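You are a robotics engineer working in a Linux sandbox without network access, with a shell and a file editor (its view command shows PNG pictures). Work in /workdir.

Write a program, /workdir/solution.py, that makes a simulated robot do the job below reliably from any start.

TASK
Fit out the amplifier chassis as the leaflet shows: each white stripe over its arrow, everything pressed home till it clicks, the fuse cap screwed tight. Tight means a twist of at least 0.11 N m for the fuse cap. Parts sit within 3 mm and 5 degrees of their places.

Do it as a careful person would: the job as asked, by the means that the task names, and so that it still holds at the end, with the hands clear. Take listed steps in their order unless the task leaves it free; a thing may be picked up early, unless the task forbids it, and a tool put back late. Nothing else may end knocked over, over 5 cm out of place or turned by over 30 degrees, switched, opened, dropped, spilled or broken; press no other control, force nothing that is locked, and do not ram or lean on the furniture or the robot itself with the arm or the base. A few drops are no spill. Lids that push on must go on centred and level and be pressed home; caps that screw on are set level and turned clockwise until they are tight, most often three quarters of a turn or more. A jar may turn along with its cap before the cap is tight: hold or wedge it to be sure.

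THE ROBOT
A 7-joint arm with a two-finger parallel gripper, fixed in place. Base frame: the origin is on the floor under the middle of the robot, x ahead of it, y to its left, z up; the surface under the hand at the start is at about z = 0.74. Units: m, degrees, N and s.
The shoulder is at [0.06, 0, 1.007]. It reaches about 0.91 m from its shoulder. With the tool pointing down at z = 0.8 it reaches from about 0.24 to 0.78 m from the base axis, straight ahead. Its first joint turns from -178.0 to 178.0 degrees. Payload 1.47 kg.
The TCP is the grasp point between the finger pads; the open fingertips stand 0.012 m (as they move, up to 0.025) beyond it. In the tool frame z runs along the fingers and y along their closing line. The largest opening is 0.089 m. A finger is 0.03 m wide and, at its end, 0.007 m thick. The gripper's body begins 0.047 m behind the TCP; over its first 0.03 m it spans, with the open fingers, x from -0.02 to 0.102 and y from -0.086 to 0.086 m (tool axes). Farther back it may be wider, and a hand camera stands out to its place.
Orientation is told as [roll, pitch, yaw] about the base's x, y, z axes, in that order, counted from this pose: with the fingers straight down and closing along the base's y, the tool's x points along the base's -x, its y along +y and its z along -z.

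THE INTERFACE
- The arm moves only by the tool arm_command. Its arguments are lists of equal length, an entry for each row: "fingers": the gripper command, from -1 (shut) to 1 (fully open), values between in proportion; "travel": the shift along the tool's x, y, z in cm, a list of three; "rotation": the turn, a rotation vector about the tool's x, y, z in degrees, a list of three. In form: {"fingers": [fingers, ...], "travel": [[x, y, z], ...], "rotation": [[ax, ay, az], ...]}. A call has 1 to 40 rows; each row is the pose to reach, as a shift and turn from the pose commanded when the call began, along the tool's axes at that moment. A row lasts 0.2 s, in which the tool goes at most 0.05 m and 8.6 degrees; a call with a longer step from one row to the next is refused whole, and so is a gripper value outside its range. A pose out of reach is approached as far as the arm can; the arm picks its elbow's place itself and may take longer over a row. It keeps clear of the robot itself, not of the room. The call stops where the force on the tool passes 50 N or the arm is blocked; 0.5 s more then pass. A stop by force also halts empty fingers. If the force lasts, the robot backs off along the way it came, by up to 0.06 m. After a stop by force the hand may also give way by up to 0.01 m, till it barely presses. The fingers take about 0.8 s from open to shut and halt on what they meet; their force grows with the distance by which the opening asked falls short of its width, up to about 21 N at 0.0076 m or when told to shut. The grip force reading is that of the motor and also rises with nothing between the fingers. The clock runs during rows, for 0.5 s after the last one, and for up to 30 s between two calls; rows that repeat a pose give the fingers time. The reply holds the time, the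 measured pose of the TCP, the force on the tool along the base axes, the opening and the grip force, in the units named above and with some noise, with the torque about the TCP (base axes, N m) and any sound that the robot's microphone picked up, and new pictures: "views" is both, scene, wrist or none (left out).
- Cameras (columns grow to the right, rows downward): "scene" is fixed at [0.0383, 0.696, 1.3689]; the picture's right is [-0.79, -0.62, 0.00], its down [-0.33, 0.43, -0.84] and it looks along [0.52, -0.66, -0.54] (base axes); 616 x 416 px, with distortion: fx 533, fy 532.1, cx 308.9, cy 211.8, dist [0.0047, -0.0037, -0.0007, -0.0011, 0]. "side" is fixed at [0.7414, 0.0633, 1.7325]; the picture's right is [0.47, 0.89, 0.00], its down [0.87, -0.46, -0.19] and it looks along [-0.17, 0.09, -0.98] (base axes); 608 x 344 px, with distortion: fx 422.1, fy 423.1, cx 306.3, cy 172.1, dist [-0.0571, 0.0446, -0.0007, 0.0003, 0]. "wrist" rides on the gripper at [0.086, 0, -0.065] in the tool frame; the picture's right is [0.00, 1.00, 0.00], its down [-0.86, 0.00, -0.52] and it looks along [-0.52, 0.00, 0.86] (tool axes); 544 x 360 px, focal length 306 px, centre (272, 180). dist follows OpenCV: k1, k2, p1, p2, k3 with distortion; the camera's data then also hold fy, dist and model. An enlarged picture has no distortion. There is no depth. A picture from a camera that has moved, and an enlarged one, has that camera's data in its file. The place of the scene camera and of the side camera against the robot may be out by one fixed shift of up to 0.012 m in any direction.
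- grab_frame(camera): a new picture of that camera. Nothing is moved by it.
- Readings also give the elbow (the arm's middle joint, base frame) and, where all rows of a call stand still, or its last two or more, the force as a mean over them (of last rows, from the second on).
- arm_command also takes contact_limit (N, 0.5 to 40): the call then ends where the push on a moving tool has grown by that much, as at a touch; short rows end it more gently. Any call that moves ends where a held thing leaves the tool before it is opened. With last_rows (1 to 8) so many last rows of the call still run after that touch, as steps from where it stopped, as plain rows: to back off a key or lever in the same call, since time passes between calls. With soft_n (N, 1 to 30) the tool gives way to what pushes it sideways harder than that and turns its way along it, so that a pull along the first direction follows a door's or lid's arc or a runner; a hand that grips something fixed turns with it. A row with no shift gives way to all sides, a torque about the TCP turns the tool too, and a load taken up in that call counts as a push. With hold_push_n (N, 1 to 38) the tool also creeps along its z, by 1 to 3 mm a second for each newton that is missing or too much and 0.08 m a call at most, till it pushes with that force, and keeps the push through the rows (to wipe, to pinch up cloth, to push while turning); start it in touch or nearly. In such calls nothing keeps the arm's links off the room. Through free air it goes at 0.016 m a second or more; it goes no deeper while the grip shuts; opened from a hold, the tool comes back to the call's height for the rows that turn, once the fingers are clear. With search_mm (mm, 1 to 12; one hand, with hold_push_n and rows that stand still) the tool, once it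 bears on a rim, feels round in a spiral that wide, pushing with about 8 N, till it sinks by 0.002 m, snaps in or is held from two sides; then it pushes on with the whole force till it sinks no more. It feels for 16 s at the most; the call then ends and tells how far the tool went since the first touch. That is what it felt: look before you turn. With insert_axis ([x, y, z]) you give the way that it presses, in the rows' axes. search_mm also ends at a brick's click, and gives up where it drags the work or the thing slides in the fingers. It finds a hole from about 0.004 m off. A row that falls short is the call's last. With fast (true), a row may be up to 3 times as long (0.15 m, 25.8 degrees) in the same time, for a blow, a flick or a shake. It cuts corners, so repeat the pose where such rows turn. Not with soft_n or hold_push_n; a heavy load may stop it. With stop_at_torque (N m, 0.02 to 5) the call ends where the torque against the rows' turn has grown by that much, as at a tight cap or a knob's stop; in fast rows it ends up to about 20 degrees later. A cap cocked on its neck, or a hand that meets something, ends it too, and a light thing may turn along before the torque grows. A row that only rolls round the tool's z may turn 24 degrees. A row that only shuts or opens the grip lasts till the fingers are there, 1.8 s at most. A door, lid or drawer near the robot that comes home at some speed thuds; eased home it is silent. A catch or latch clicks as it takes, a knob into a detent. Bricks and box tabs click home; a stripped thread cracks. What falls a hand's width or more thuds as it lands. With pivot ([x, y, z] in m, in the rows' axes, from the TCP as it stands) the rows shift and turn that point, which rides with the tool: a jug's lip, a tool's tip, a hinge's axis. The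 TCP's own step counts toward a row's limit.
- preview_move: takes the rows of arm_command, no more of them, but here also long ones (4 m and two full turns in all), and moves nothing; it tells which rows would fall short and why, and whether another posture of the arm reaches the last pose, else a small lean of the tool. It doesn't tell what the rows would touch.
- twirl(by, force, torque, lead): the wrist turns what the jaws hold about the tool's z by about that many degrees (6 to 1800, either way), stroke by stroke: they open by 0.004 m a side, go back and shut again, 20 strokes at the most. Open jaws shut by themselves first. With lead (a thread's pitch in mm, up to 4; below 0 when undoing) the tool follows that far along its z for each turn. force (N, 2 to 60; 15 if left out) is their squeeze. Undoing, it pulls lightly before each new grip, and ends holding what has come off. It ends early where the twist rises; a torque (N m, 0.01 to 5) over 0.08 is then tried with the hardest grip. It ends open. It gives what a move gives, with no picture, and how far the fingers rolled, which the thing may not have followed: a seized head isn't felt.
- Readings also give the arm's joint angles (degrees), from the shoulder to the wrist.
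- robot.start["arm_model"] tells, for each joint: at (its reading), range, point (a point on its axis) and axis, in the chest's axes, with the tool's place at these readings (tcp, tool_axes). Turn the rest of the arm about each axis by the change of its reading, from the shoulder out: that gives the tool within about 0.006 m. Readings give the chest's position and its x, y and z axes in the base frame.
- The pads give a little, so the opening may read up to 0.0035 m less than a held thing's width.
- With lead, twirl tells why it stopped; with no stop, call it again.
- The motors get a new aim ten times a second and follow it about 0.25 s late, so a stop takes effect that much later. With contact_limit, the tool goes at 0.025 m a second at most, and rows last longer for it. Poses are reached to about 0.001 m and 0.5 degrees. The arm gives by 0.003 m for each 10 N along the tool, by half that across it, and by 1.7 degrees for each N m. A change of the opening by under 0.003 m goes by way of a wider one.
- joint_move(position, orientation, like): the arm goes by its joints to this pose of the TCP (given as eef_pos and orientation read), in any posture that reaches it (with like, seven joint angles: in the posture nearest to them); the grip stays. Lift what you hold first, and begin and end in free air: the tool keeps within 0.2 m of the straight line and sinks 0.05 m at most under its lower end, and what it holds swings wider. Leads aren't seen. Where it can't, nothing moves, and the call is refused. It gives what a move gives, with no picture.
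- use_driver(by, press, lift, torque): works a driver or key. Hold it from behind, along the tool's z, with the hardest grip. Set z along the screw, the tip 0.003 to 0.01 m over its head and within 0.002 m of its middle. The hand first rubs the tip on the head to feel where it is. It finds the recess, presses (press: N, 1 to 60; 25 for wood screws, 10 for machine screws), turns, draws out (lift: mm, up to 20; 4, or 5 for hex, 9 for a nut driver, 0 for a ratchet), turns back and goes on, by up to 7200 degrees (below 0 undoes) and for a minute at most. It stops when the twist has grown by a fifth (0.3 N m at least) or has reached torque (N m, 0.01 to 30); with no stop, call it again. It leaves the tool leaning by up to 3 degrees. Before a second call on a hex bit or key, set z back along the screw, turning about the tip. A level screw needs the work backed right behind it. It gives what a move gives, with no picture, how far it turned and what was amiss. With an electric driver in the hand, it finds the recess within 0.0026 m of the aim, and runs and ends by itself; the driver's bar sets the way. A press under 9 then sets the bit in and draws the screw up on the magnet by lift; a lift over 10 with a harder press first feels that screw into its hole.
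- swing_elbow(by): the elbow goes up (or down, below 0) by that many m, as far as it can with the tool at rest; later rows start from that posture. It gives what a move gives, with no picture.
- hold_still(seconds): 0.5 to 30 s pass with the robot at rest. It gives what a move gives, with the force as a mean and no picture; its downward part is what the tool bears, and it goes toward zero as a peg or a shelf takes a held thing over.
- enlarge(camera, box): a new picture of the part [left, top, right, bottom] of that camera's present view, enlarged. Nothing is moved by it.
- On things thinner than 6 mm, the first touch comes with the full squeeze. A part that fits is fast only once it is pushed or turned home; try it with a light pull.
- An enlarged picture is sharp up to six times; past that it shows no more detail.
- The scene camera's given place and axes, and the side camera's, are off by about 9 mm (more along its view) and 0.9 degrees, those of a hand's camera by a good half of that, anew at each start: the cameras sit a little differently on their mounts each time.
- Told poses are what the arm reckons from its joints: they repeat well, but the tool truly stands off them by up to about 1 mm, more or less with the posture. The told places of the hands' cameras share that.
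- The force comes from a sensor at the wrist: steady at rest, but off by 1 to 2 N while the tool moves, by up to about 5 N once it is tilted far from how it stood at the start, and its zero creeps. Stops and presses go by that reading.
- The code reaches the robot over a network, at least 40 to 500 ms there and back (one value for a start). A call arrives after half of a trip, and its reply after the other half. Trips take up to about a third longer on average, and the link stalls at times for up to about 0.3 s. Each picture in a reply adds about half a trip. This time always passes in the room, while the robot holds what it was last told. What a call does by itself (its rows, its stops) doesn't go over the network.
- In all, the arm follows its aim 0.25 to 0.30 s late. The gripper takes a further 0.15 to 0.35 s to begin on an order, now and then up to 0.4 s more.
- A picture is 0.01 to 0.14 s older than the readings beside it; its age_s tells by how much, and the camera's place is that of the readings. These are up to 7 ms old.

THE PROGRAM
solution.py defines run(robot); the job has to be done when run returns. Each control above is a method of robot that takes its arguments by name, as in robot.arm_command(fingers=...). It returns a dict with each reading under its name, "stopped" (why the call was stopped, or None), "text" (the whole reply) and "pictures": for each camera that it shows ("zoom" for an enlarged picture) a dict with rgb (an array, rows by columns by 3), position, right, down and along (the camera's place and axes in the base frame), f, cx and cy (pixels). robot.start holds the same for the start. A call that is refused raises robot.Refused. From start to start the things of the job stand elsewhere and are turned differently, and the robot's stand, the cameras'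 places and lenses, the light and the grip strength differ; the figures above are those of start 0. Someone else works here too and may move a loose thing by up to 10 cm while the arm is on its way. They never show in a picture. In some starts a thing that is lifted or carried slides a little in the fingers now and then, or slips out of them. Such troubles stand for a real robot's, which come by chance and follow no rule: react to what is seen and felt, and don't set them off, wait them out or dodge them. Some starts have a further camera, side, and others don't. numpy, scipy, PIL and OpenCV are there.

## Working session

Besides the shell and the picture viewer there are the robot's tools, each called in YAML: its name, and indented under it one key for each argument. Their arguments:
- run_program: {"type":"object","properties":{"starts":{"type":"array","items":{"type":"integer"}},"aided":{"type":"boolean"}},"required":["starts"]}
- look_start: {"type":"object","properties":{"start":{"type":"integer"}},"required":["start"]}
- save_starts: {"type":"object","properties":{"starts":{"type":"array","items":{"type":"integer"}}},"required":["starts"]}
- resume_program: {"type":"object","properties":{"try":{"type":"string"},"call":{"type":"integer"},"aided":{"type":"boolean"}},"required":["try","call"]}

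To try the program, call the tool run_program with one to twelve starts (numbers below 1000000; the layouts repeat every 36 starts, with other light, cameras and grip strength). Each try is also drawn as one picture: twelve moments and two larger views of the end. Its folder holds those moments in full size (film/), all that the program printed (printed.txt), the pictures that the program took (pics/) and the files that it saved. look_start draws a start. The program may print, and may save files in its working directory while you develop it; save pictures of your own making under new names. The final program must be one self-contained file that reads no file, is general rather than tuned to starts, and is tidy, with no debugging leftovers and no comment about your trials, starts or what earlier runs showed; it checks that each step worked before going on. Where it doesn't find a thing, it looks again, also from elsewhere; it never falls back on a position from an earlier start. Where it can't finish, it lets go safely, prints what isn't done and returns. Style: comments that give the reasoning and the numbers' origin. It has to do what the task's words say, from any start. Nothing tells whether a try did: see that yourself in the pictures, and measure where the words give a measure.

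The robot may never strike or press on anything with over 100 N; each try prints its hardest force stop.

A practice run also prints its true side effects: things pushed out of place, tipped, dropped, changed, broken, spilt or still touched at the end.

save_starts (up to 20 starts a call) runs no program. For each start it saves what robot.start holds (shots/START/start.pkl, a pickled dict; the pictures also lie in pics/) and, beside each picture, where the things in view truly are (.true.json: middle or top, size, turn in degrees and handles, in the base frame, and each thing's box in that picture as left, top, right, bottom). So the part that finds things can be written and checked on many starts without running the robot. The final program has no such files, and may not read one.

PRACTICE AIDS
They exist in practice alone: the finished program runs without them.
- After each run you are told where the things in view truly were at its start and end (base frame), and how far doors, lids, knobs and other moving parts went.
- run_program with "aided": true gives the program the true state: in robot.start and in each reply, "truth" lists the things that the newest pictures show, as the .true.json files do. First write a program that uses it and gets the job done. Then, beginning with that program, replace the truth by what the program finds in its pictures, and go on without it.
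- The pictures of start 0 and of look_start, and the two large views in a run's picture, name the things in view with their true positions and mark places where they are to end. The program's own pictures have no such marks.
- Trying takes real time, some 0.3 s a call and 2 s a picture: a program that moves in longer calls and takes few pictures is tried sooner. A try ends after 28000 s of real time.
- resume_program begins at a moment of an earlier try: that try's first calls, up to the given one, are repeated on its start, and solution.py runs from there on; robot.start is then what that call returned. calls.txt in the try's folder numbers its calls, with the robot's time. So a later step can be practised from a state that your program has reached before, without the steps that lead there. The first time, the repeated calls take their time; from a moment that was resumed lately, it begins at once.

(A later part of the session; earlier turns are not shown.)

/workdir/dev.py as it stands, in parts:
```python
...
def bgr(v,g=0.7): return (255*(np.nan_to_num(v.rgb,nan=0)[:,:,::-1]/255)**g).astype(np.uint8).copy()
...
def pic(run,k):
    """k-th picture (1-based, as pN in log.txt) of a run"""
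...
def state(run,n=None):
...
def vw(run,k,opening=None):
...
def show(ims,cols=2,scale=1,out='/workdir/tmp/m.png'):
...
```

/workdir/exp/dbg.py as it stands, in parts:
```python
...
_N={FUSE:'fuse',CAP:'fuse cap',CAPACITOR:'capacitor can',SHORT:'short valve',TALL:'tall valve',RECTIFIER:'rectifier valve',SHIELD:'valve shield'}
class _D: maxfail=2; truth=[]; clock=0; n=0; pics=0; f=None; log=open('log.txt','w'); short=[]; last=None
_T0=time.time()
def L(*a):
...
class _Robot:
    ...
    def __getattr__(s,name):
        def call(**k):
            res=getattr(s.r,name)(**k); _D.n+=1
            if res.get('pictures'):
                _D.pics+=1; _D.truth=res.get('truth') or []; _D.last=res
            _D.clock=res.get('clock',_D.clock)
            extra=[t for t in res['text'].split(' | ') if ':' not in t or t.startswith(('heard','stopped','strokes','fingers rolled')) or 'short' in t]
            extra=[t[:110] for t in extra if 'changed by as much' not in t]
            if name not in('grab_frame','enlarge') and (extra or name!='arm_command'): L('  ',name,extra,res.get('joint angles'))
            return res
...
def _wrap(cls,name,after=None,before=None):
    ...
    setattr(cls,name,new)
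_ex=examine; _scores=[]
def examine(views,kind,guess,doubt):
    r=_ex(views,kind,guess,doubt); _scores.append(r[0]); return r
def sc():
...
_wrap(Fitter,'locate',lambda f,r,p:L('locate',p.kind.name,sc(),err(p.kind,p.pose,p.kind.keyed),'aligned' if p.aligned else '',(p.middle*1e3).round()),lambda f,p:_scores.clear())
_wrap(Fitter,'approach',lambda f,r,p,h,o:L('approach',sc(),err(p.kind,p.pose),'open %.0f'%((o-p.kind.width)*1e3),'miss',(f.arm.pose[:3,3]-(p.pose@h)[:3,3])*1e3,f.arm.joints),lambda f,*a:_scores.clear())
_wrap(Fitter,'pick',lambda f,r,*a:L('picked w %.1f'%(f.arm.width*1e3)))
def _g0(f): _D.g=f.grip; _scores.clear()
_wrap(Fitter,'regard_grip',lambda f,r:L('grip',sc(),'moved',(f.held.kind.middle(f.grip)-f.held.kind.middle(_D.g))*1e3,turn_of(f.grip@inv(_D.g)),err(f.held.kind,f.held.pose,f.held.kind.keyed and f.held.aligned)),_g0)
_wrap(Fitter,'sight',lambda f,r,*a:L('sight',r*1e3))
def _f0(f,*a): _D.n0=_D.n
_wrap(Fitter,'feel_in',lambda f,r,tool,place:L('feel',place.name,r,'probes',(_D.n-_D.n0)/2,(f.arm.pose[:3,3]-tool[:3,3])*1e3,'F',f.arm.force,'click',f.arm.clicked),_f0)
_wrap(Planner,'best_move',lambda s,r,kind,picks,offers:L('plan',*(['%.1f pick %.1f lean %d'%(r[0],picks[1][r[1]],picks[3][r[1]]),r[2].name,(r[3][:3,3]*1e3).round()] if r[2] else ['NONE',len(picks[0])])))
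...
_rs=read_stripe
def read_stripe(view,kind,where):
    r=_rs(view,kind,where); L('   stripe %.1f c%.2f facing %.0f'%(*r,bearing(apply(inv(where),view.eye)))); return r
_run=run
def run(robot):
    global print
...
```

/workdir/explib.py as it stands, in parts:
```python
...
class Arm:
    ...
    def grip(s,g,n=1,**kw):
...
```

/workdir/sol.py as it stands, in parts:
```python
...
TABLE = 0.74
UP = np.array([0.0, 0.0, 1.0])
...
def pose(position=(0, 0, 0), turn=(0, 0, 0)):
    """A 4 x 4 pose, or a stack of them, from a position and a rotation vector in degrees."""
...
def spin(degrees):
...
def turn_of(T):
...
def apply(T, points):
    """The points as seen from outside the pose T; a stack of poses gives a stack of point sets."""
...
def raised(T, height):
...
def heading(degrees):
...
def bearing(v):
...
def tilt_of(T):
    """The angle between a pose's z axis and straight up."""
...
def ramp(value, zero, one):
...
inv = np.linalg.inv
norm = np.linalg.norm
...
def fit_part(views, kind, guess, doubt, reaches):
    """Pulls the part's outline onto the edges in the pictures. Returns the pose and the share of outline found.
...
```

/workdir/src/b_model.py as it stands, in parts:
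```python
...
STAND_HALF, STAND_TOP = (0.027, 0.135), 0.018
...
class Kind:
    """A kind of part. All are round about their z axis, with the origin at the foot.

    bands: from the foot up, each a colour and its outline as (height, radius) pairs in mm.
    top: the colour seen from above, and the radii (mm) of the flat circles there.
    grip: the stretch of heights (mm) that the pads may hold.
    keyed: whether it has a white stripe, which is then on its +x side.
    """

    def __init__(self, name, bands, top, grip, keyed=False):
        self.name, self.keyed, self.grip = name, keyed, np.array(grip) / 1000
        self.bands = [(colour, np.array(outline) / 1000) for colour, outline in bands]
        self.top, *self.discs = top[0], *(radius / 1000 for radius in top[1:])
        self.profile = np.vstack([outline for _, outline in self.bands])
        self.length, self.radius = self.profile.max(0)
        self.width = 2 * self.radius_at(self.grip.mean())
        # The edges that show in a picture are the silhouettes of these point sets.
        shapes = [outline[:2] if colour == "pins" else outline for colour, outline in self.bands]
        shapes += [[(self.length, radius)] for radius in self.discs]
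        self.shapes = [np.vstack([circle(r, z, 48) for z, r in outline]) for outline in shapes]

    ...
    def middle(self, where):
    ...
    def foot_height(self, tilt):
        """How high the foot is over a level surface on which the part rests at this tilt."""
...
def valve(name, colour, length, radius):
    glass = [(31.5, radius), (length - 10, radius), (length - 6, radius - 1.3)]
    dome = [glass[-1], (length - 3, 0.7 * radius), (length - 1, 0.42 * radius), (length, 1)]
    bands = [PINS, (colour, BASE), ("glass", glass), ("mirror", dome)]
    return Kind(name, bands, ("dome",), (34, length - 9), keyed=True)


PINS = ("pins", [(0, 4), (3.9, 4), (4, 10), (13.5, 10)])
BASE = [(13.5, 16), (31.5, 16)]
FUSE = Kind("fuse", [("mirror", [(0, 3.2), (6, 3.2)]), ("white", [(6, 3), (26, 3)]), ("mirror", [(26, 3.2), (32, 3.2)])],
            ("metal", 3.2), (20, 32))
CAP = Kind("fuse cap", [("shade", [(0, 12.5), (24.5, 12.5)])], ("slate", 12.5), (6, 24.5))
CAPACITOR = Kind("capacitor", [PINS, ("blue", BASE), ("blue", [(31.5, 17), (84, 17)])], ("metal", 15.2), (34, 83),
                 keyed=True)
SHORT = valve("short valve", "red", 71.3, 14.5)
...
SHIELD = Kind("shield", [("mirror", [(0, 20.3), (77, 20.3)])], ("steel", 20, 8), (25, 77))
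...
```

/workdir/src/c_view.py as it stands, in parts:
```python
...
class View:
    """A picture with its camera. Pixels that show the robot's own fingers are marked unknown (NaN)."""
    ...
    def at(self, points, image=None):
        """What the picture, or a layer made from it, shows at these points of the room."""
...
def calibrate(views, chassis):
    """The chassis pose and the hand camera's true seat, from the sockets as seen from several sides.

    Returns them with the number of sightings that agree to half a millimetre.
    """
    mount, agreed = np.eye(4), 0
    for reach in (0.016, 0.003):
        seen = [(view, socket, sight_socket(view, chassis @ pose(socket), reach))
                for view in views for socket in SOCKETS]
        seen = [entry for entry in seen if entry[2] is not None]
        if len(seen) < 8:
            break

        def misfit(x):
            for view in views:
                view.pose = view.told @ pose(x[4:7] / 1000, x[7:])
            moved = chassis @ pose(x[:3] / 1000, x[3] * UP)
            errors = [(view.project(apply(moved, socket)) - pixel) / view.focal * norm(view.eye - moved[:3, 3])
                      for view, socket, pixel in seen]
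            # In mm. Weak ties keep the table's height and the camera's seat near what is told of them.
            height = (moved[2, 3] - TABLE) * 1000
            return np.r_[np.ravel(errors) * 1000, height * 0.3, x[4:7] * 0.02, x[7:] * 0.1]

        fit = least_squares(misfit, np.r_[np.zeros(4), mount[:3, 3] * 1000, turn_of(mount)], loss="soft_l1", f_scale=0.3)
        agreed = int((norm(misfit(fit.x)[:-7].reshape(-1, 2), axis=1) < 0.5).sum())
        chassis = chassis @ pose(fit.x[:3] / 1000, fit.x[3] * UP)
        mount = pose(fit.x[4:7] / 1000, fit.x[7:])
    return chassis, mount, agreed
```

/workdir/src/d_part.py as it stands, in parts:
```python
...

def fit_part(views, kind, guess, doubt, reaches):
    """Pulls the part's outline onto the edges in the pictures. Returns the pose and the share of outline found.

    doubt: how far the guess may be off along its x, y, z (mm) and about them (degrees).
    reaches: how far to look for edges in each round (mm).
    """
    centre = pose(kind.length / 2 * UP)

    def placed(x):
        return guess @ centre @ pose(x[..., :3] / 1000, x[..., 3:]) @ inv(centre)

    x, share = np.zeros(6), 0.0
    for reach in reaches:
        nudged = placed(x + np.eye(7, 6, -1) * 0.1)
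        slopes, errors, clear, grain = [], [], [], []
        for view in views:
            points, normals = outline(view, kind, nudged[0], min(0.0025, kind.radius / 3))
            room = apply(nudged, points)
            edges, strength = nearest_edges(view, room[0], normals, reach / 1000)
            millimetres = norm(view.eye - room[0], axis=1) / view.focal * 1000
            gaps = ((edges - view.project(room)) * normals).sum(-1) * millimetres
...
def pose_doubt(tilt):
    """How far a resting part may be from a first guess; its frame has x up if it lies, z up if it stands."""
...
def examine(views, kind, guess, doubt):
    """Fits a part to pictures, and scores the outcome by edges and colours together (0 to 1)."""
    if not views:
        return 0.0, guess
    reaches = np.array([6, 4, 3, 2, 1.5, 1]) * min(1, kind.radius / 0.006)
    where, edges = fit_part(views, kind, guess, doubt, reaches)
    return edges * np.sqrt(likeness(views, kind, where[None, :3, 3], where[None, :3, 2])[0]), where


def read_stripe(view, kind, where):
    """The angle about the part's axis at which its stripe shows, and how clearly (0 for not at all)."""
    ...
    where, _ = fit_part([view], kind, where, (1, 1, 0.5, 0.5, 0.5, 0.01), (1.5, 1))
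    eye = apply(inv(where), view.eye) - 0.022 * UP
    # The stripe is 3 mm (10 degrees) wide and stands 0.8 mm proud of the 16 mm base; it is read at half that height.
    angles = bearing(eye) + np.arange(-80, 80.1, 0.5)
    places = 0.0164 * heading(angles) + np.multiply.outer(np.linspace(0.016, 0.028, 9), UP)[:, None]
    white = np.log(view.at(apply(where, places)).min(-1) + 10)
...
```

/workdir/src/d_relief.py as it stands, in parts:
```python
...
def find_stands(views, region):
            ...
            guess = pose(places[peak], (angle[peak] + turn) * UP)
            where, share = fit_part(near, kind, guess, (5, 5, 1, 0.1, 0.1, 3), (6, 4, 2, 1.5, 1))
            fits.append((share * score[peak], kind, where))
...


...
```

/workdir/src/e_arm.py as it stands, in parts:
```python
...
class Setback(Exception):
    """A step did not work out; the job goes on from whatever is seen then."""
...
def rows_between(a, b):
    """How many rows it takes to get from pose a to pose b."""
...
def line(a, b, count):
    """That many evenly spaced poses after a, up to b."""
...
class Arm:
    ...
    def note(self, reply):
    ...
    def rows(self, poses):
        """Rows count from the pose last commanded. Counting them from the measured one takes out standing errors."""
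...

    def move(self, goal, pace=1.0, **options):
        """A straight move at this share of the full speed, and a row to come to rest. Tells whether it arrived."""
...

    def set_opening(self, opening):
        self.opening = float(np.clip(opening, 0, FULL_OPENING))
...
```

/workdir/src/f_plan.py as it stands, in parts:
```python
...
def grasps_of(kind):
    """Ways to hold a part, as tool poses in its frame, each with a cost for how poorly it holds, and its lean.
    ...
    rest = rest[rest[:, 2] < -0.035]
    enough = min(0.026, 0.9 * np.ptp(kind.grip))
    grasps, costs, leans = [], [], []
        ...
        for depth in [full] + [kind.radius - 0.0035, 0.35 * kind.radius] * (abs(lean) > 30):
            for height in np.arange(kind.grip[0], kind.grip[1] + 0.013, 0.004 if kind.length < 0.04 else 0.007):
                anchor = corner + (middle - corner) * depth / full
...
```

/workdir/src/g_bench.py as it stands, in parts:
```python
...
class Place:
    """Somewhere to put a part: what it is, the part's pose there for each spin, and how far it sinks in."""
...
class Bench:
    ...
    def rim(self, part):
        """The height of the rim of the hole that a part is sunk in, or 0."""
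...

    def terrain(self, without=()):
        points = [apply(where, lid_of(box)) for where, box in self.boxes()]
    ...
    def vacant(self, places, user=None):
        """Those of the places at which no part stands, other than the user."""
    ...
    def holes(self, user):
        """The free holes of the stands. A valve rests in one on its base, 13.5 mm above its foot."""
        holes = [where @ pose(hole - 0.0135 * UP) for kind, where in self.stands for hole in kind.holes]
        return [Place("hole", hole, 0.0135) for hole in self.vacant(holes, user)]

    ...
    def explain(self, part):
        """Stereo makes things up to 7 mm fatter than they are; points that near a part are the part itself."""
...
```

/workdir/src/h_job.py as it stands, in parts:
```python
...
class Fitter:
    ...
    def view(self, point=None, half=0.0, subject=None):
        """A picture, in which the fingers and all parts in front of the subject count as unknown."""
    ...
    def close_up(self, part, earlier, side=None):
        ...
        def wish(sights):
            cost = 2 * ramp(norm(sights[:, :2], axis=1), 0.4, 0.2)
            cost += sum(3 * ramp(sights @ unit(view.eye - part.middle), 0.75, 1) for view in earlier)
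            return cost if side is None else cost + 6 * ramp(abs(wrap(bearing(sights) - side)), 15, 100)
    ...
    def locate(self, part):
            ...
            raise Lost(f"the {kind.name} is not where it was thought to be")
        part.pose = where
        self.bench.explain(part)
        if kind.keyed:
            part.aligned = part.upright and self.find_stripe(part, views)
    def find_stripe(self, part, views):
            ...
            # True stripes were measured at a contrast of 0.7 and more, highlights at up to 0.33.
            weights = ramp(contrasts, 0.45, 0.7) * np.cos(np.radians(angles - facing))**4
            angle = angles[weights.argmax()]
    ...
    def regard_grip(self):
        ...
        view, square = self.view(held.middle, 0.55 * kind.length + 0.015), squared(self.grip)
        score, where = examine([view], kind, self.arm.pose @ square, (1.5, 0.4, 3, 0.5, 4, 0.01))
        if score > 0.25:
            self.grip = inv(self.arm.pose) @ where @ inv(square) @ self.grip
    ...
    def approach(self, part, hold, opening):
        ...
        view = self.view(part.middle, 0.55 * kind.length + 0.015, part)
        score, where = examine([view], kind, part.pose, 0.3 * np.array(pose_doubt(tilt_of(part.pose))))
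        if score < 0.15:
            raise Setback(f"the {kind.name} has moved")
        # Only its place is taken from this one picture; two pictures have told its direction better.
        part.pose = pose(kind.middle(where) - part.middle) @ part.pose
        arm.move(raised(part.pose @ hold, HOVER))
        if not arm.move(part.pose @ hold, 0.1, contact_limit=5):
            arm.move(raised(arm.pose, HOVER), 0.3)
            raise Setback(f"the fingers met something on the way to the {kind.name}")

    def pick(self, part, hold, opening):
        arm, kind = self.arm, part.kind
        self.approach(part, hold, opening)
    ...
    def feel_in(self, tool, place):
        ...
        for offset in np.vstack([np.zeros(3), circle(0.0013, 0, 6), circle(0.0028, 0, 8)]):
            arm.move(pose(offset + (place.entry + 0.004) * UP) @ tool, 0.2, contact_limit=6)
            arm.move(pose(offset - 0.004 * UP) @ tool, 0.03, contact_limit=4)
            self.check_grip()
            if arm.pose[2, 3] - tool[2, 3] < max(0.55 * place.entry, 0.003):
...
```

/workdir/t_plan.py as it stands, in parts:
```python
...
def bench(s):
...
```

```bash
cd /workdir; cat runs/017_start0/log.txt | cut -c1-200; head -12 tmp/top.txt
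```

```text
   3    9 p0    joint_move [] [9.6, -26.5, -0.3, 123.7, -0.1, 83.0, -34.2]
  51   90 p24 [141 50] stock [('short ', 93), ('tall v', 89), ('shield', 0), ('short ', 0), ('tall v', 89), ('rectif', 90), ('fuse c', 3), ('capaci', 0), ('fuse', 1)] missing [] 2
  51   90 p24 [141 50] == step fuse
  55  128 p26 locate fuse sc 0.84 err[ 0.4  1.1 -1.5] tilt 0.0/0 aligned [420. 319. 758.]
  55  128 p26 plan 1.6 pick 1.5 lean 7 holder [608. 229. 799.]
  59  138 p27 approach sc 0.79 err[ 0.4  1.  -1.5] tilt 0.0/0 open 14 miss [ 0.  -0.2 -0.7] [ 43.5  15.6  -2.4 132.5   6.9  25.4 -21.8]
  61  142 p27 picked w 6.5
  63  146 p28 grip sc 0.00 moved [0. 0. 0.] [0. 0. 0.] err[ 0.7  0.3 -1.4] tilt 0.1/0
  64  146 p29 sight [-0.2 -0.3  0. ]
  67  154 p29 feel holder True probes 1.0 [ 0.5 -0.4 -1.3] F [ 0.  -0.2  0.2] click False
  73  166 p31 locate fuse sc 0.59 err[-0.6  0.7 -1.6] tilt 0.1/0 aligned [608. 229. 813.]
  73  166 p31 home True [ 0.1  0.4 -1.3] turn -150.0
  73  166 p31 [213 55] == step fuse cap
  77  174 p33 locate fuse cap sc 0.60 err[-0.3  0.8 -1.6] tilt 0.2/0 aligned [439.  20. 750.]
  77  174 p33 plan 1.6 pick 1.4 lean 0 thread [608. 229. 813.]
  81  186 p34 approach sc 0.63 err[-0.4  1.2 -1.5] tilt 0.2/0 open 14 miss [-0.4 -0.3  0. ] [ 18.2   6.  -14.7 148.1   3.3  26.1  90.8]
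  83  190 p34 picked w 24.8
  86  198 p35 grip sc 0.00 moved [0. 0. 0.] [ 0.  0. -0.] err[-0.4 -0.3 -1.5] tilt 0.4/1
  87  198 p36 sight [-0.2 -0.   0. ]
 100  221 p36 feel thread True probes 6.0 [ 0.2 -1.5 -1.4] F [ 2.1 -1.2  0.2] click False
 106  233 p38 locate fuse cap sc 0.72 err[-0.4  1.2 -3. ] tilt 0.3/0 aligned [609. 229. 823.]
 106  233 p38 home True [-0.1 -0.1 -2. ] turn -0.0
 110  244 p39 approach sc 0.67 err[-0.7  1.3 -2.9] tilt 0.3/0 open 14 miss [ 0.2 -1.3 -0.3] [ 44.6  33.6 -26.8  95.2  17.6  55.1  86.6]
 111  297 p39    twirl [] [35.3, 31.7, -15.1, 95.6, 9.2, 53.5, 91.9]
 112  335 p39    twirl [] [24.1, 30.8, -1.4, 95.9, -0.1, 52.8, 36.0]
 113  337 p39 [427 60] == step capacitor
 117  348 p41    stripe -49.6 c0.23 facing 16
 117  348 p41    stripe 155.7 c0.41 facing 104
 120  358 p42    stripe -49.6 c0.23 facing 16
 120  358 p42    stripe 155.7 c0.41 facing 104
 120  358 p42    stripe -71.6 c0.22 facing -136
 122  363 p43    stripe -49.6 c0.23 facing 16
 122  363 p43    stripe 155.7 c0.41 facing 104
 122  363 p43    stripe -71.6 c0.22 facing -136
 122  363 p43    stripe -91.1 c0.02 facing -60
 125  374 p44    stripe -49.6 c0.23 facing 16
 125  374 p44    stripe 155.7 c0.41 facing 104
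 125  374 p44    stripe -71.6 c0.22 facing -136
 125  374 p44    stripe -91.1 c0.02 facing -60
 125  374 p44    stripe 155.7 c0.83 facing 165
 125  374 p44 locate capacitor sc 0.51 err[ 0.3  0.9 -0.5] tilt 0.1/0 stripe -0.3 aligned [ 554. -139.  786.]
 125  374 p44 plan 0.2 pick 0.2 lean 0 socket [609. 162. 800.]
 130  393 p45 approach sc 0.16 err[ 0.   0.9 -0.4] tilt 0.1/0 open 14 miss [-0.6 -0.  -0.1] [-20.2  20.8   4.6 118.4  -2.6  40.6  85.4]
 132  397 p45 picked w 33.2
 134  401 p46 grip sc 0.00 moved [0. 0. 0.] [ 0. -0.  0.] err[ 0.   0.3 -0.3] tilt 0.3/1 stripe 0.2
 135  401 p47 sight [-0.4  0.6  0. ]
 146  421 p47 feel socket True probes 5.0 [-0.5 -0.4  4.1] F [ 2.2 -0.1 -1.8] click False
 155  450 p49    stripe 0.1 c0.91 facing -15
 155  450 p49    stripe 106.9 c0.01 facing 105
 155  450 p49 locate capacitor sc 0.58 err[-0.7  1.8 -0.7] tilt 0.3/0 stripe 0.1 aligned [608. 163. 841.]
 155  450 p49 home True [ 0.1 -0.5 -0.5] turn 0.1
 155  450 p49 [550 71] == step short valve
 159  462 p51    stripe 3.4 c0.88 facing -16
 159  462 p51    stripe 80.3 c0.06 facing 104
 159  462 p51 locate short valve sc 0.74 err[ 0.2  0.2 -1.8] tilt 0.5/0 stripe 0.4 aligned [370. 227. 774.]
 159  462 p51 plan 0.6 pick 0.6 lean 0 socket [528. 229. 800.]
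 163  472 p52 approach sc 0.79 err[ 0.3  0.2 -1.9] tilt 0.5/0 open 14 miss [ 0.3 -0.   0.5] [ 31.    2.    5.2 145.7  -0.6  32.7 -71.5]
 165  476 p52 picked w 28.1
 168  484 p53 grip sc 0.00 moved [0. 0. 0.] [ 0. -0.  0.] err[-0.5  0.1 -1.5] tilt 0.2/1 stripe 0.1
 169  484 p54 sight [-0.5 -0.   0. ]
 172  491 p54 feel socket True probes 1.0 [ 0.7 -1.1 -2.3] F [ 2.4 -0.6 -2.2] click True
 180  516 p56    stripe -0.7 c1.46 facing -15
 180  516 p56    stripe 93.0 c-0.00 facing 106
 180  516 p56 locate short valve sc 0.69 err[-1.   1.4 -1.5] tilt 0.2/0 stripe 0.4 aligned [528. 229. 833.]
 180  516 p56 home True [ 0.4 -0.4 -1.9] turn -0.7
 180  516 p56 [620 77] == step short valve
 184  524 p58 locate short valve sc 0.75 0.11 err[-0.6  1.3 -0.8] tilt 92.5/93 dir -0.0  [433. -43. 754.]
 184  524 p58 plan 11.8 pick 6.6 lean 65 hole [ 554. -139.  743.]
 189  539 p59 approach sc 0.61 err[-0.   1.  -0.4] tilt 92.5/93 dir -0.0 open 6 miss [-0.3 -0.2  0.7] [ 11.8   5.3  -5.5 149.2 -56.7  34.1 -29.5]
 191  543 p59 picked w 28.9
 193  549 p60 grip sc 0.00 moved [0. 0. 0.] [-0.  0.  0.] err[ 0.3  0.1 -0.3] tilt 0.3/1
 194  549 p61 sight [-0.1  0.   0. ]
 197  557 p61 feel hole True probes 1.0 [-0.1 -0.1  1. ] F [-0.5  1.  -1.6] click False
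 204  573 p63    stripe 10.8 c1.40 facing 17
 204  573 p63    stripe 119.4 c0.09 facing 106
 204  573 p63 locate short valve sc 0.69 err[-0.4  1.1 -1.7] tilt 0.3/0 stripe -0.0 aligned [ 553. -138.  778.]
 204  573 p63 plan 0.6 pick 0.6 lean 0 socket [529. 164. 800.]
 208  583 p64 approach sc 0.59 err[-0.2  1.2 -1.6] tilt 0.3/0 open 14 miss [-0.   0.1 -0.4] [  7.6  23.1 -24.3 117.7  14.   42.2  40.6]
 210  587 p64 picked w 28.1
 212  591 p65 grip sc 0.00 moved [0. 0. 0.] [-0.  0.  0.] err[-0.8  0.9 -2.5] tilt 0.5/0 stripe 0.2
 213  591 p66 sight [-0.4  0.2  0. ]
 216  599 p66 feel socket True probes 1.0 [ 0.4 -0.1 -2.2] F [ 0.2  0.  -1. ] click True
 224  624 p68    stripe 0.2 c1.43 facing -15
 224  624 p68    stripe 180.2 c0.11 facing 105
 224  624 p68 locate short valve sc 0.71 err[-0.5  1.5 -1.9] tilt 0.2/0 stripe 0.2 aligned [528. 164. 833.]
 224  624 p68 home True [-0.  -0.5 -2.3] turn 0.2
 224  624 p68 [736 87] == step shield
 228  633 p70 locate shield sc 0.62 err[-1.1  0.7 -1.6] tilt 0.3/0 aligned [379.  98. 777.]
 228  633 p70 plan 1.2 pick 0.6 lean 7 socket [528. 229. 798.]
 230  640 p71 !! approach the shield has moved
 234  648 p73 locate shield sc 0.63 err[-1.3  0.8 -1.7] tilt 0.2/0 aligned [379.  98. 777.]
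 234  648 p73 plan 1.2 pick 0.6 lean 7 socket [528. 229. 798.]
 236  654 p74 !! approach the shield has moved
 240  662 p76 locate shield sc 0.61 err[-1.2  1.  -1.5] tilt 0.3/0 aligned [379.  98. 778.]
 240  662 p76 plan 1.2 pick 0.6 lean 7 socket [528. 229. 798.]
 242  669 p77 !! approach the shield has moved
 242  669 p77 aborted
  PID USER      PR  NI    VIRT    RES    SHR S  %CPU  %MEM     TIME+ COMMAND
    1 root      10 -10   65804  13308   9916 S   0.0   0.3   0:45.86 process_a+
    2 root      20   0       0      0      0 S   0.0   0.0   0:00.00 kthreadd
    3 root      20   0       0      0      0 S   0.0   0.0   0:00.00 pool_work+
  PID USER      PR  NI    VIRT    RES    SHR S  %CPU  %MEM     TIME+ COMMAND
 4486 agent     20   0  358772  78368  42104 R 100.0   1.9   0:00.44 python3.13
    1 root      10 -10   67444  14720   9916 S   0.0   0.4   0:45.95 process_a+
    2 root      20   0       0      0      0 S   0.0   0.0   0:00.00 kthreadd
  PID USER      PR  NI    VIRT    RES    SHR S  %CPU  %MEM     TIME+ COMMAND
 4483 agent     20   0   19012  15320   8768 S   9.8   0.4   0:00.16 python3.13
    1 root      10 -10   68680  15712   9916 S   0.0   0.4   0:46.06 process_a+
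    2 root      20   0       0      0      0 S   0.0   0.0   0:00.00 kthreadd
```

```bash
cd /workdir && cat runs/017_start1/log.txt | cut -c1-200 | sed -n '3,40p'
```

```text
  52   81 p24 [136 50] stock [('fuse', 0), ('shield', 0), ('rectif', 91), ('short ', 1), ('short ', 0), ('capaci', 0), ('fuse c', 2), ('tall v', 89), ('tall v', 89)] missing [] 2
  52   81 p24 [136 50] == step fuse
  56  117 p26 locate fuse sc 0.79 err[ 0.8  0.1 -0.4] tilt 0.2/0 aligned [408.  81. 759.]
  56  117 p26 plan 1.6 pick 1.5 lean 7 holder [566. -11. 800.]
  60  126 p27 approach sc 0.79 err[ 0.8  0.2 -0.5] tilt 0.2/0 open 14 miss [ 0.  -0.6  0.1] [ 33.6  -1.3 -22.7 152.9  13.2  27.7 -90.9]
  62  129 p27 picked w 6.5
  64  133 p28 grip sc 0.00 moved [0. 0. 0.] [-0.  0. -0.] err[-0.4  0.7 -1.4] tilt 0.1/1
  65  133 p29 sight [0.3 0.4 0. ]
  74  150 p29 feel holder True probes 4.0 [-0.7  0.9 -1.6] F [-0.1  0.4  0.6] click False
  80  160 p31 locate fuse sc 0.55 err[ 0.3  0.1 -0.7] tilt 0.2/0 aligned [566. -11. 814.]
  80  160 p31 home True [ 0.1 -0.2 -1.3] turn -150.0
  80  160 p31 [214 55] == step fuse cap
  84  168 p33 locate fuse cap sc 0.70 err[ 0.5  0.3 -1. ] tilt 0.4/0 aligned [ 374. -126.  751.]
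  84  168 p33 plan 1.3 pick 1.1 lean 0 thread [566. -11. 814.]
  88  176 p34 approach sc 0.73 err[ 0.4  0.4 -1. ] tilt 0.4/0 open 14 miss [-0.6 -0.  -0.3] [ 10.9  -0.7 -32.8 156.6  -2.5  23.4  55.5]
  90  180 p34 picked w 24.5
  93  188 p35 grip sc 0.00 moved [0. 0. 0.] [ 0. -0.  0.] err[-0.6  0.9 -1. ] tilt 0.2/0
  94  188 p36 sight [0.3 0.5 0. ]
  97  194 p36 feel thread True probes 1.0 [-0.8  0.5 -1.7] F [-0.3  0.   0.2] click False
 103  204 p38 locate fuse cap sc 0.74 err[ 0.5  0.1 -1.8] tilt 0.3/0 aligned [567. -11. 824.]
 103  204 p38 home True [-0.3 -0.4 -1.6] turn -0.0
 105  212 p38    swing_elbow [] [13.8, 12.2, -16.1, 115.2, 4.6, 53.3, 70.6]
 108  216 p39 approach sc 0.70 err[ 0.3  0.2 -1.8] tilt 0.3/0 open 14 miss [-0.2 -0.6  0.2] [ 13.5  16.1 -15.5 118.4   6.1  46.   69. ]
 109  267 p39    twirl [] [9.9, 15.7, -11.6, 118.9, 4.6, 45.3, 70.1]
 110  304 p39    twirl [] [2.0, 15.5, -3.4, 118.9, 1.7, 45.2, 14.4]
 111  305 p39 [397 60] == step capacitor
 115  317 p41    stripe -52.1 c0.20 facing 14
 115  317 p41    stripe 164.6 c0.24 facing 104
 118  328 p42    stripe -52.1 c0.20 facing 14
 118  328 p42    stripe 164.6 c0.24 facing 104
 118  328 p42    stripe -75.0 c0.14 facing -136
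 120  332 p43    stripe -52.1 c0.20 facing 14
 120  332 p43    stripe 164.6 c0.24 facing 104
 120  332 p43    stripe -75.0 c0.14 facing -136
 120  332 p43    stripe -54.7 c0.11 facing -61
 122  338 p44    stripe -52.1 c0.20 facing 14
 122  338 p44    stripe 164.6 c0.24 facing 104
 122  338 p44    stripe -75.0 c0.14 facing -136
```

```bash
cd /workdir && ./px <<'E'
from dev import *
run='017_start0'
show([vw(run,k,o) for k,o in ((28,.0085),(29,.0085),(35,.027),(36,.027),(41,.089),(45,.048),(46,.035),(47,.035),(60,.031),(61,.031),(71,.055),(53,.03))],3,.75)
st=state(run); ch=st['chassis']; print(ch[:3,3],st['mount'][:3,3]*1e3,turn_of(st['mount']))
V=[View(pic(run,k)) for k in range(1,25)]
for extra in ([],[29,36,47,54,30,31,37,38,48,49]):
    W=V+[View(pic(run,k)) for k in extra]
    c,m,n=calibrate(W,ch); print(c[:3,3],m[:3,3]*1e3,turn_of(m),n)
E
```

```text
[0.5686 0.1041 0.7397] [-0.4606 -2.5097 -4.8352] [0.0954 0.0258 0.0172]
[0.5686 0.1041 0.7398] [-0.4734 -2.436  -4.8385] [0.1057 0.0276 0.0156] 82
[0.5685 0.1042 0.7401] [-0.6076 -2.4937 -5.0765] [0.0814 0.0385 0.0083] 91
```

View /workdir/tmp/m.png

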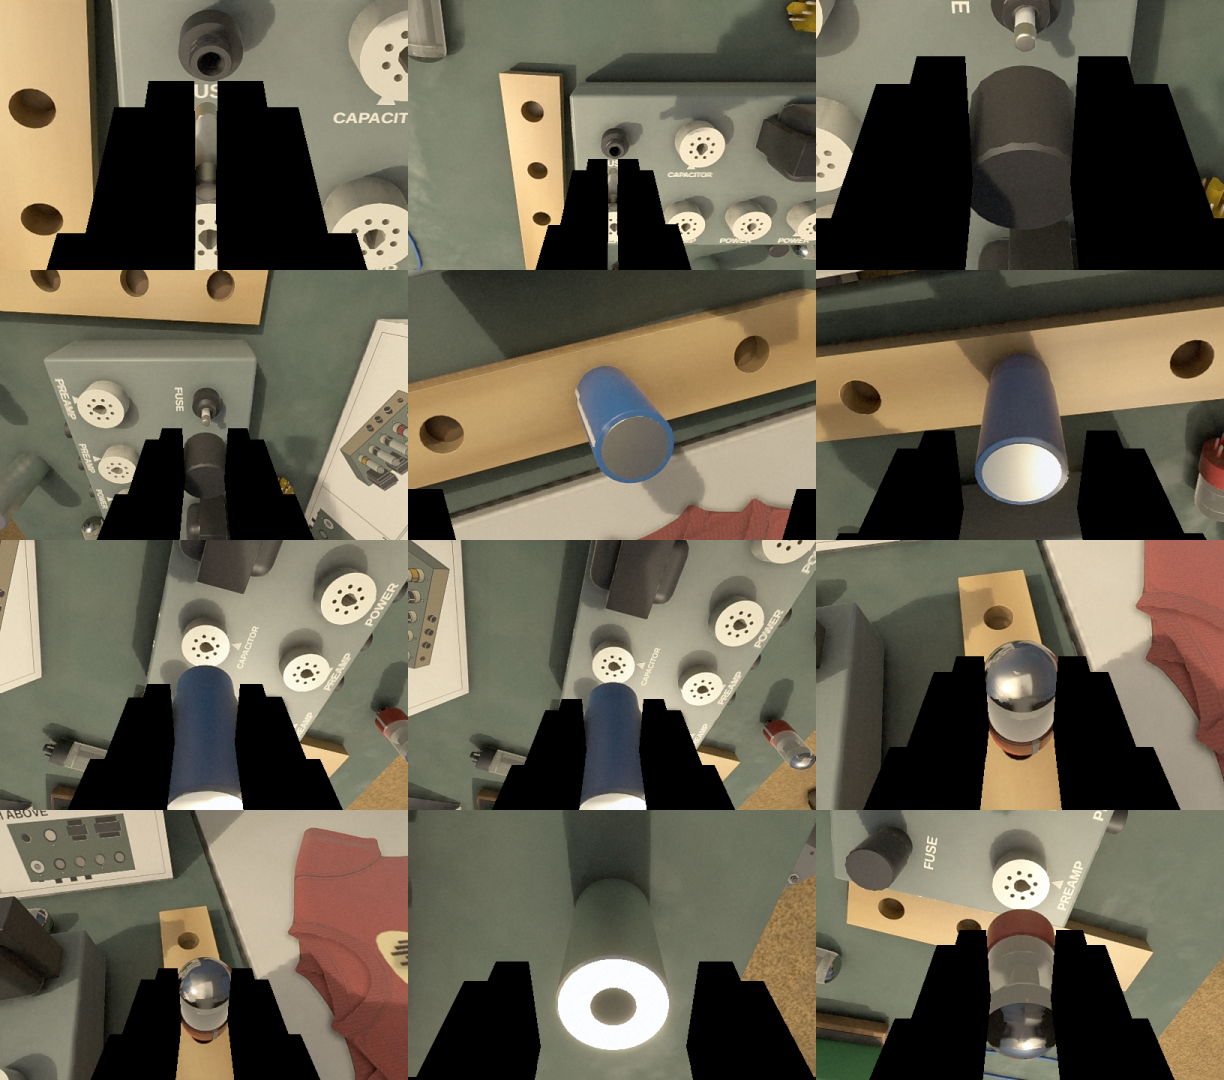

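```bash
cd /workdir && ./px <<'E'
from dev import *
run='017_start0'
st=state(run,160); P=[p for p in st['parts'] if p[0]=='capacitor can'][0][1]
v=vw(run,48); P,_=fit_part([v],CAPACITOR,P,(1,1,.5,.5,.5,.01),(1.5,1))
st0=state(run,113); P0=[p for p in st0['parts'] if p[0]=='capacitor can'][0][1]
V=[vw(run,k) for k in (40,41,44)]; P0,_=fit_part(V,CAPACITOR,P0,(4,4,3,3,3,.01),(6,4,3,2,1.5,1))
ims=[]
for v,w in ((v,P),(V[1],P0),(V[2],P0)):
    w,_=fit_part([v],CAPACITOR,w,(1,1,.5,.5,.5,.01),(1.5,1))
    a=bearing(apply(inv(w),v.eye))+np.arange(-85,85,.5); z=np.arange(.09,0.005,-.00025)
    ims.append(np.nan_to_num(v.at(apply(w,.0174*heading(a)+np.multiply.outer(z,UP)[:,None])))[:,:,::-1].astype(np.uint8))
    ims.append(bgr(v)[:340,100:440])
show(ims,4,.9)
E
```

```text
(no output)
```

View /workdir/tmp/m.png

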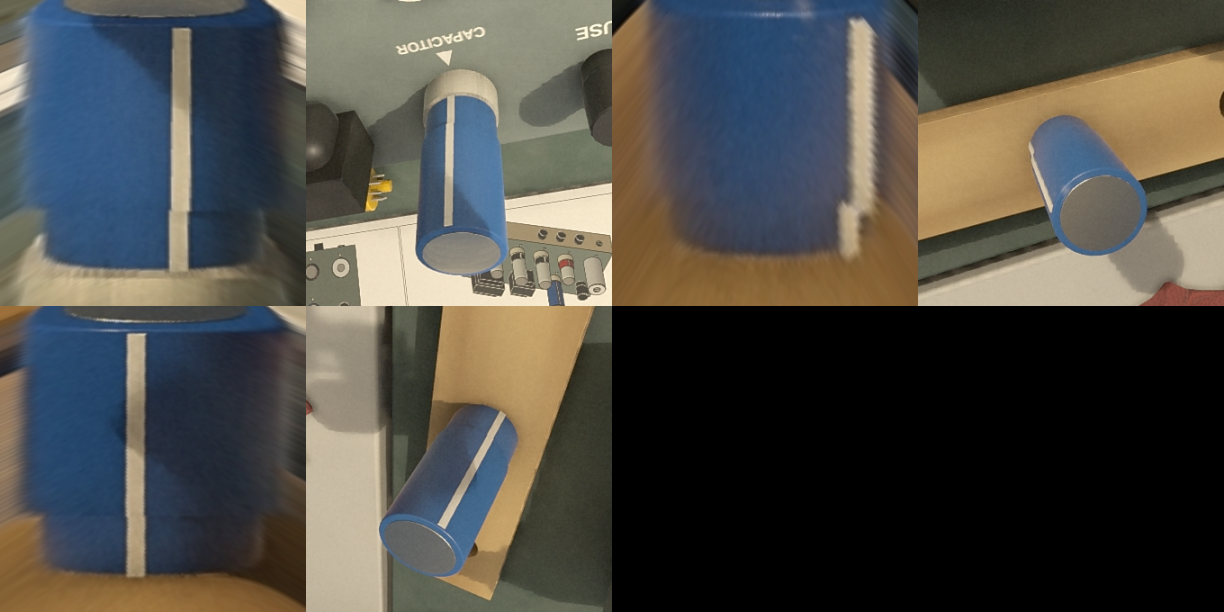

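```bash
cd /workdir && cat > sub.py <<'E'
def sub(p,*pairs):
    p='/workdir/'+(p if '/' in p else 'src/'+p); s=open(p).read()
    for a,b in zip(pairs[::2],pairs[1::2]):
        assert s.count(a)==1,(s.count(a),a)
        s=s.replace(a,b)
    open(p,'w').write(s)
def cut(p,start,end,new):
    p='/workdir/'+(p if '/' in p else 'src/'+p); s=open(p).read()
    a=s.index(start); b=s.index(end,a) if end else len(s)
    open(p,'w').write(s[:a]+new+s[b:])
E
python3 - <<'E'
import sys; sys.path.insert(0,'/workdir')
from sub import *
sub('b_model.py','''    keyed: whether it has a white stripe, which is then on its +x side.
''','''    stripe: a stretch of heights (mm) over which it bears a white stripe, which is then on its +x side.
''','''top, grip, keyed=False):
        self.name, self.keyed, self.grip = name, keyed, np.array(grip) / 1000
''','''top, grip, stripe=()):
        self.name, self.keyed, self.grip, self.stripe = name, bool(stripe), np.array(grip) / 1000, np.array(stripe) / 1000
''','(34, length - 9), keyed=True)','(34, length - 9), (16, 28))','''(34, 83),
                 keyed=True)''','''(34, 83),
                 (36, 76))''')
sub('d_part.py','''    eye = apply(inv(where), view.eye) - 0.022 * UP
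    # The stripe is 3 mm (10 degrees) wide and stands 0.8 mm proud of the 16 mm base; it is read at half that height.
''','''    eye = apply(inv(where), view.eye) - kind.stripe.mean() * UP
    # The stripe is 3 mm (10 degrees) wide and stands 0.8 mm proud; it is read at half that height.
''','''places = 0.0164 * heading(angles) + np.multiply.outer(np.linspace(0.016, 0.028, 9), UP)[:, None]''',
'''places = (kind.radius + 0.0004) * heading(angles) + np.multiply.outer(np.linspace(*kind.stripe, 9), UP)[:, None]''',
'''    reaches = np.array([6, 4, 3, 2, 1.5, 1]) * min(1, kind.radius / 0.006)
    where, edges = fit_part(views, kind, guess, doubt, reaches)
''','''    where, edges = fit_part(views, kind, guess, doubt)
''','def fit_part(views, kind, guess, doubt, reaches):','def fit_part(views, kind, guess, doubt, reaches=(6, 4, 3, 2, 1.5, 1)):',
'''    reaches: how far to look for edges in each round (mm).''','''    reaches: how far to look for edges in each round (mm); for a thin part, less.''',
'    for reach in reaches:\n        nudged','    for reach in np.multiply(reaches, min(1, kind.radius / 0.006)):\n        nudged')
sub('c_view.py','''            moved = chassis @ pose(x[:3] / 1000, x[3] * UP)
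''','''            moved = chassis @ pose((*x[:2] / 1000, 0), x[2] * UP)
''','pose(x[4:7] / 1000, x[7:])\n            moved','pose(x[3:6] / 1000, x[6:])\n            moved',
'''            # In mm. Weak ties keep the table's height and the camera's seat near what is told of them.
            height = (moved[2, 3] - TABLE) * 1000
            return np.r_[np.ravel(errors) * 1000, height * 0.3, x[4:7] * 0.02, x[7:] * 0.1]
''','''            # In mm. Weak ties keep the camera's seat near what is told of it.
            return np.r_[np.ravel(errors) * 1000, x[3:6] * 0.02, x[6:] * 0.1]
''','np.r_[np.zeros(4), mount','np.r_[np.zeros(3), mount','[:-7]','[:-6]',
'''        chassis = chassis @ pose(fit.x[:3] / 1000, fit.x[3] * UP)
        mount = pose(fit.x[4:7] / 1000, fit.x[7:])''','''        chassis = chassis @ pose((*fit.x[:2] / 1000, 0), fit.x[2] * UP)
        mount = pose(fit.x[3:6] / 1000, fit.x[6:])''')
sub('f_plan.py','np.arange(kind.grip[0], kind.grip[1] + 0.013, 0.004 if kind.length < 0.04 else 0.007)','np.arange(kind.grip[0] + 0.0001, kind.grip[1] + 0.013, 0.004 if kind.length < 0.04 else 0.007)',
'enough = min(0.026, 0.9 * np.ptp(kind.grip))','enough = min(0.026, 0.85 * np.ptp(kind.grip))')
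cut('e_arm.py','    def move(self','    def set_opening','''    def move(self, goal, pace=1.0, via=(), **options):
        """Straight moves at this share of the full speed, each with a row to come to rest. Tells whether it arrived."""
        poses, stops = [], [self.pose, *via, goal]
        for start, end in zip(stops, stops[1:]):
            poses += [*line(start, end, min(int(rows_between(start, end) / pace) + 1, 40 // len(stops[1:]) - 1)), end]
        self.note(self.robot.arm_command(**self.rows(np.array(poses)), **options))
        return not self.stopped and rows_between(self.pose, goal) < 0.2

''')
sub('g_bench.py','''    def terrain(self''','''    def settle(self, part):
        """Pictures tell heights to 2 mm only, so a part that seems to rest on the table or in a stand is put just there."""
        kind, tilt = part.kind, tilt_of(part.pose)
        if tilt < 1.5:
            part.pose, tilt = pose(part.middle) @ spin(bearing(part.pose[:3, 0])) @ pose(-kind.length / 2 * UP), 0
        sunk = (0.003 if kind is FUSE else STAND_TOP - SHOULDER_HEIGHT) * (self.rim(part) > 0)
        error = TABLE + sunk + kind.foot_height(tilt) - part.pose[2, 3]
        part.pose = raised(part.pose, error * (abs(error) < 0.003))

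    def terrain(self''','''        """The free holes of the stands. A valve rests in one on its base, 13.5 mm above its foot."""
        holes = [where @ pose(hole - 0.0135 * UP) for kind, where in self.stands for hole in kind.holes]
        return [Place("hole", hole, 0.0135) for hole in self.vacant(holes, user)]''','''        """The free holes of the stands, in which a valve rests on its base."""
        holes = [where @ pose(hole - PIN_LENGTH * UP) for kind, where in self.stands for hole in kind.holes]
        return [Place("hole", hole, PIN_LENGTH) for hole in self.vacant(holes, user)]''')
sub('g_bench.py','SHOULDER_HEIGHT','PIN_LENGTH')
sub('b_model.py','''BASE = [(13.5, 16), (31.5, 16)]
''','''BASE, PIN_LENGTH = [(13.5, 16), (31.5, 16)], 0.0135
''')
sub('d_relief.py','(5, 5, 1, 0.1, 0.1, 3), (6, 4, 2, 1.5, 1))','(5, 5, 0.1, 0.01, 0.01, 3))')
sub('h_job.py','''        part.pose = where
        self.bench.explain(part)''','''        part.pose = where
        self.bench.settle(part)
        self.bench.explain(part)''',
'''        score, where = examine([view], kind, self.arm.pose @ square, (1.5, 0.4, 3, 0.5, 4, 0.01))
        if score > 0.25:''','''        where, share = fit_part([view], kind, self.arm.pose @ square, (1, 0.3, 2, 0.3, 3, 0.01))
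        if share > 9:''',
'''        score, where = examine([view], kind, part.pose, 0.3 * np.array(pose_doubt(tilt_of(part.pose))))
        if score < 0.15:
            raise Setback(f"the {kind.name} has moved")
        # Only its place is taken from this one picture; two pictures have told its direction better.
        part.pose = pose(kind.middle(where) - part.middle) @ part.pose
''','''        # One picture can tell where it is on the table, but no more than that.
        level = np.where(abs(part.pose[2, :3]) < 0.75, 1.5, 0.1)
        where, share = fit_part([view], kind, part.pose, (*level, 0.1, 0.1, 0.01), (3, 2, 1.5, 1))
        if share < 0.3:
            raise Setback(f"the {kind.name} has moved")
        part.pose = where
''','''            raise Setback(f"the fingers met something on the way to the {kind.name}")
''','''            raise Setback(f"the fingers met something on the way to the {kind.name}")
        if norm(arm.pose[:3, 3] - (part.pose @ hold)[:3, 3]) > 0.0007:
            arm.move(part.pose @ hold)
''','''            arm.move(pose(offset + (place.entry + 0.004) * UP) @ tool, 0.2, contact_limit=6)
            arm.move(pose(offset - 0.004 * UP) @ tool, 0.03, contact_limit=4)
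''','''            # The joints have play, so each try is aimed after a move down, like the one that follows.
            above = pose(offset + (place.entry + 0.004) * UP) @ tool
            arm.move(above, 0.25, via=[raised(above, 0.006)] * bool(offset.any()))
            arm.move(pose(offset - 0.004 * UP) @ tool, 0.03, contact_limit=4)
''','weights = ramp(contrasts, 0.45, 0.7)','weights = ramp(contrasts, 0.35, 0.7)',
'''            cost = 2 * ramp(norm(sights[:, :2], axis=1), 0.4, 0.2)
''','''            cost = 2 * ramp(norm(sights[:, :2], axis=1), 0.4 if side is None else 0.6, 0.2)
''')
sub('exp/dbg.py',"extra=[t for t in res['text'].split(' | ') if","extra=[t for t in re.split(r' \\| |\\n',res['text']) if",
"_ex=examine; _scores=[]\n","""_ex=examine; _scores=[]; _fp=fit_part
def fit_part(views,kind,guess,*a):
    r=_fp(views,kind,guess,*a); _D.fit=(r[1],guess,r[0]); return r
""",
"L('approach',sc(),","L('approach share %.2f'%_D.fit[0],((_D.fit[2]-_D.fit[1])[:3,3]*1e3),",
"L('grip',sc(),'moved',(f.held.kind.middle(f.grip)-f.held.kind.middle(_D.g))*1e3,turn_of(f.grip@inv(_D.g)),","L('grip share %.2f foot'%_D.fit[0],(inv(_D.fit[1])@_D.fit[2])[:3,3]*1e3,turn_of(inv(_D.fit[1])@_D.fit[2]),",
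"L('sight',r*1e3))","L('sight',r*1e3,'%.2f'%_D.fit[0] if a[0].name=='hole' else ''))",
"def _f0(f,*a): _D.n0=_D.n\n","""def _f0(f,tool,place): _D.n0=_D.n; _D.tool=tool
_wrap(Arm,'move',lambda a,r,goal,*x,**k:k.get('contact_limit') and _D.tool is not None and L('    probe aim',(goal[:2,3]-_D.tool[:2,3])*1e3,'at',(a.pose[:3,3]-_D.tool[:3,3])*1e3,'F',a.force,'stop' if a.stopped else '','click' if a.clicked else ''))
_wrap(Fitter,'put',lambda *a:setattr(_D,'tool',None))
""","class _D: maxfail=2;","class _D: tool=None; maxfail=2;",
"""_wrap(Fitter,'feel_in',lambda f,r,tool,place:L('feel',place.name,r,'probes',(_D.n-_D.n0)/2,(f.arm.pose[:3,3]-tool[:3,3])*1e3,'F',f.arm.force,'click',f.arm.clicked),_f0)""",
"""_wrap(Fitter,'feel_in',lambda f,r,tool,place:L('feel',place.name,r,'probes',(_D.n-_D.n0)/2),_f0)""",
"""    r=_rs(view,kind,where); L('   stripe %.1f c%.2f facing %.0f'%(*r,bearing(apply(inv(where),view.eye)))); return r""",
"""    r=_rs(view,kind,where)
    if not hasattr(view,'said'): view.said=1; L('   stripe %.1f c%.2f facing %.0f'%(*r,bearing(apply(inv(where),view.eye))))
    return r""","if name not in('grab_frame','enlarge') and (extra or name!='arm_command')","if name not in('grab_frame','enlarge') and (extra and extra!=['heard: snap'] or name!='arm_command')")
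E
./mk.sh exp/dbg.py && python3 -c "import solution" && ./px <<'E'
from dev import *
for k in (FUSE,CAP,SHORT,SHIELD):
    g,c,l=grasps_of(k); print(k.name,len(g),[(int(a),round(float(c[l==a].min()),1)) for a in sorted(set(l))])
run='017_start0'
st=state(run,113); P0=[p for p in st['parts'] if p[0]=='capacitor can'][0][1]
V=[vw(run,k) for k in (40,41,44)]; P0,_=fit_part(V,CAPACITOR,P0,(4,4,3,3,3,.01))
print([np.round(read_stripe(vw(run,k),CAPACITOR,P0),2) for k in range(40,45)])
E
```

```text
fuse 40 [(-130, 1.2), (-110, 1.2), (-90, 0.4), (-75, 1.4), (-65, 0.9), (-55, 0.5), (-45, 0.5), (-35, 0.5), (-25, 1.0), (-15, 1.2), (-7, 1.3), (0, 0.1), (7, 1.3), (15, 1.2), (25, 1.0), (35, 0.5), (45, 0.5), (55, 0.5), (65, 0.9), (75, 1.4), (90, 0.4), (110, 1.2), (130, 1.2)]
fuse cap 129 [(-130, 0.6), (-110, 0.6), (-90, 0.4), (-75, 0.7), (-65, 0.5), (-55, 0.5), (-45, 0.5), (-35, 0.5), (-25, 0.5), (-15, 0.8), (-7, 0.9), (0, 0.1), (7, 0.9), (15, 0.8), (25, 0.5), (35, 0.5), (45, 0.5), (55, 0.5), (65, 0.5), (75, 0.7), (90, 0.4), (110, 0.6), (130, 0.6)]
short valve 122 [(-130, 0.6), (-110, 0.5), (-90, 0.7), (-75, 0.6), (-65, 0.5), (-55, 0.5), (-45, 0.8), (-35, 0.5), (-25, 0.5), (-15, 0.6), (-7, 0.6), (0, 0.4), (7, 0.6), (15, 0.6), (25, 0.5), (35, 0.5), (45, 0.8), (55, 0.5), (65, 0.5), (75, 0.6), (90, 0.7), (110, 0.5), (130, 0.6)]
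shield 314 [(-130, 0.5), (-110, 0.4), (-90, 0.5), (-75, 0.5), (-65, 0.5), (-55, 0.5), (-45, 0.5), (-35, 0.5), (-25, 0.5), (-15, 0.5), (-7, 0.5), (0, 0.2), (7, 0.5), (15, 0.5), (25, 0.5), (35, 0.5), (45, 0.5), (55, 0.5), (65, 0.5), (75, 0.5), (90, 0.5), (110, 0.4), (130, 0.5)]
[array([-54.34,   0.28]), array([158.37,   0.43]), array([-179.19,    0.04]), array([5.92, 0.06]), array([156.11,   1.03])]
```

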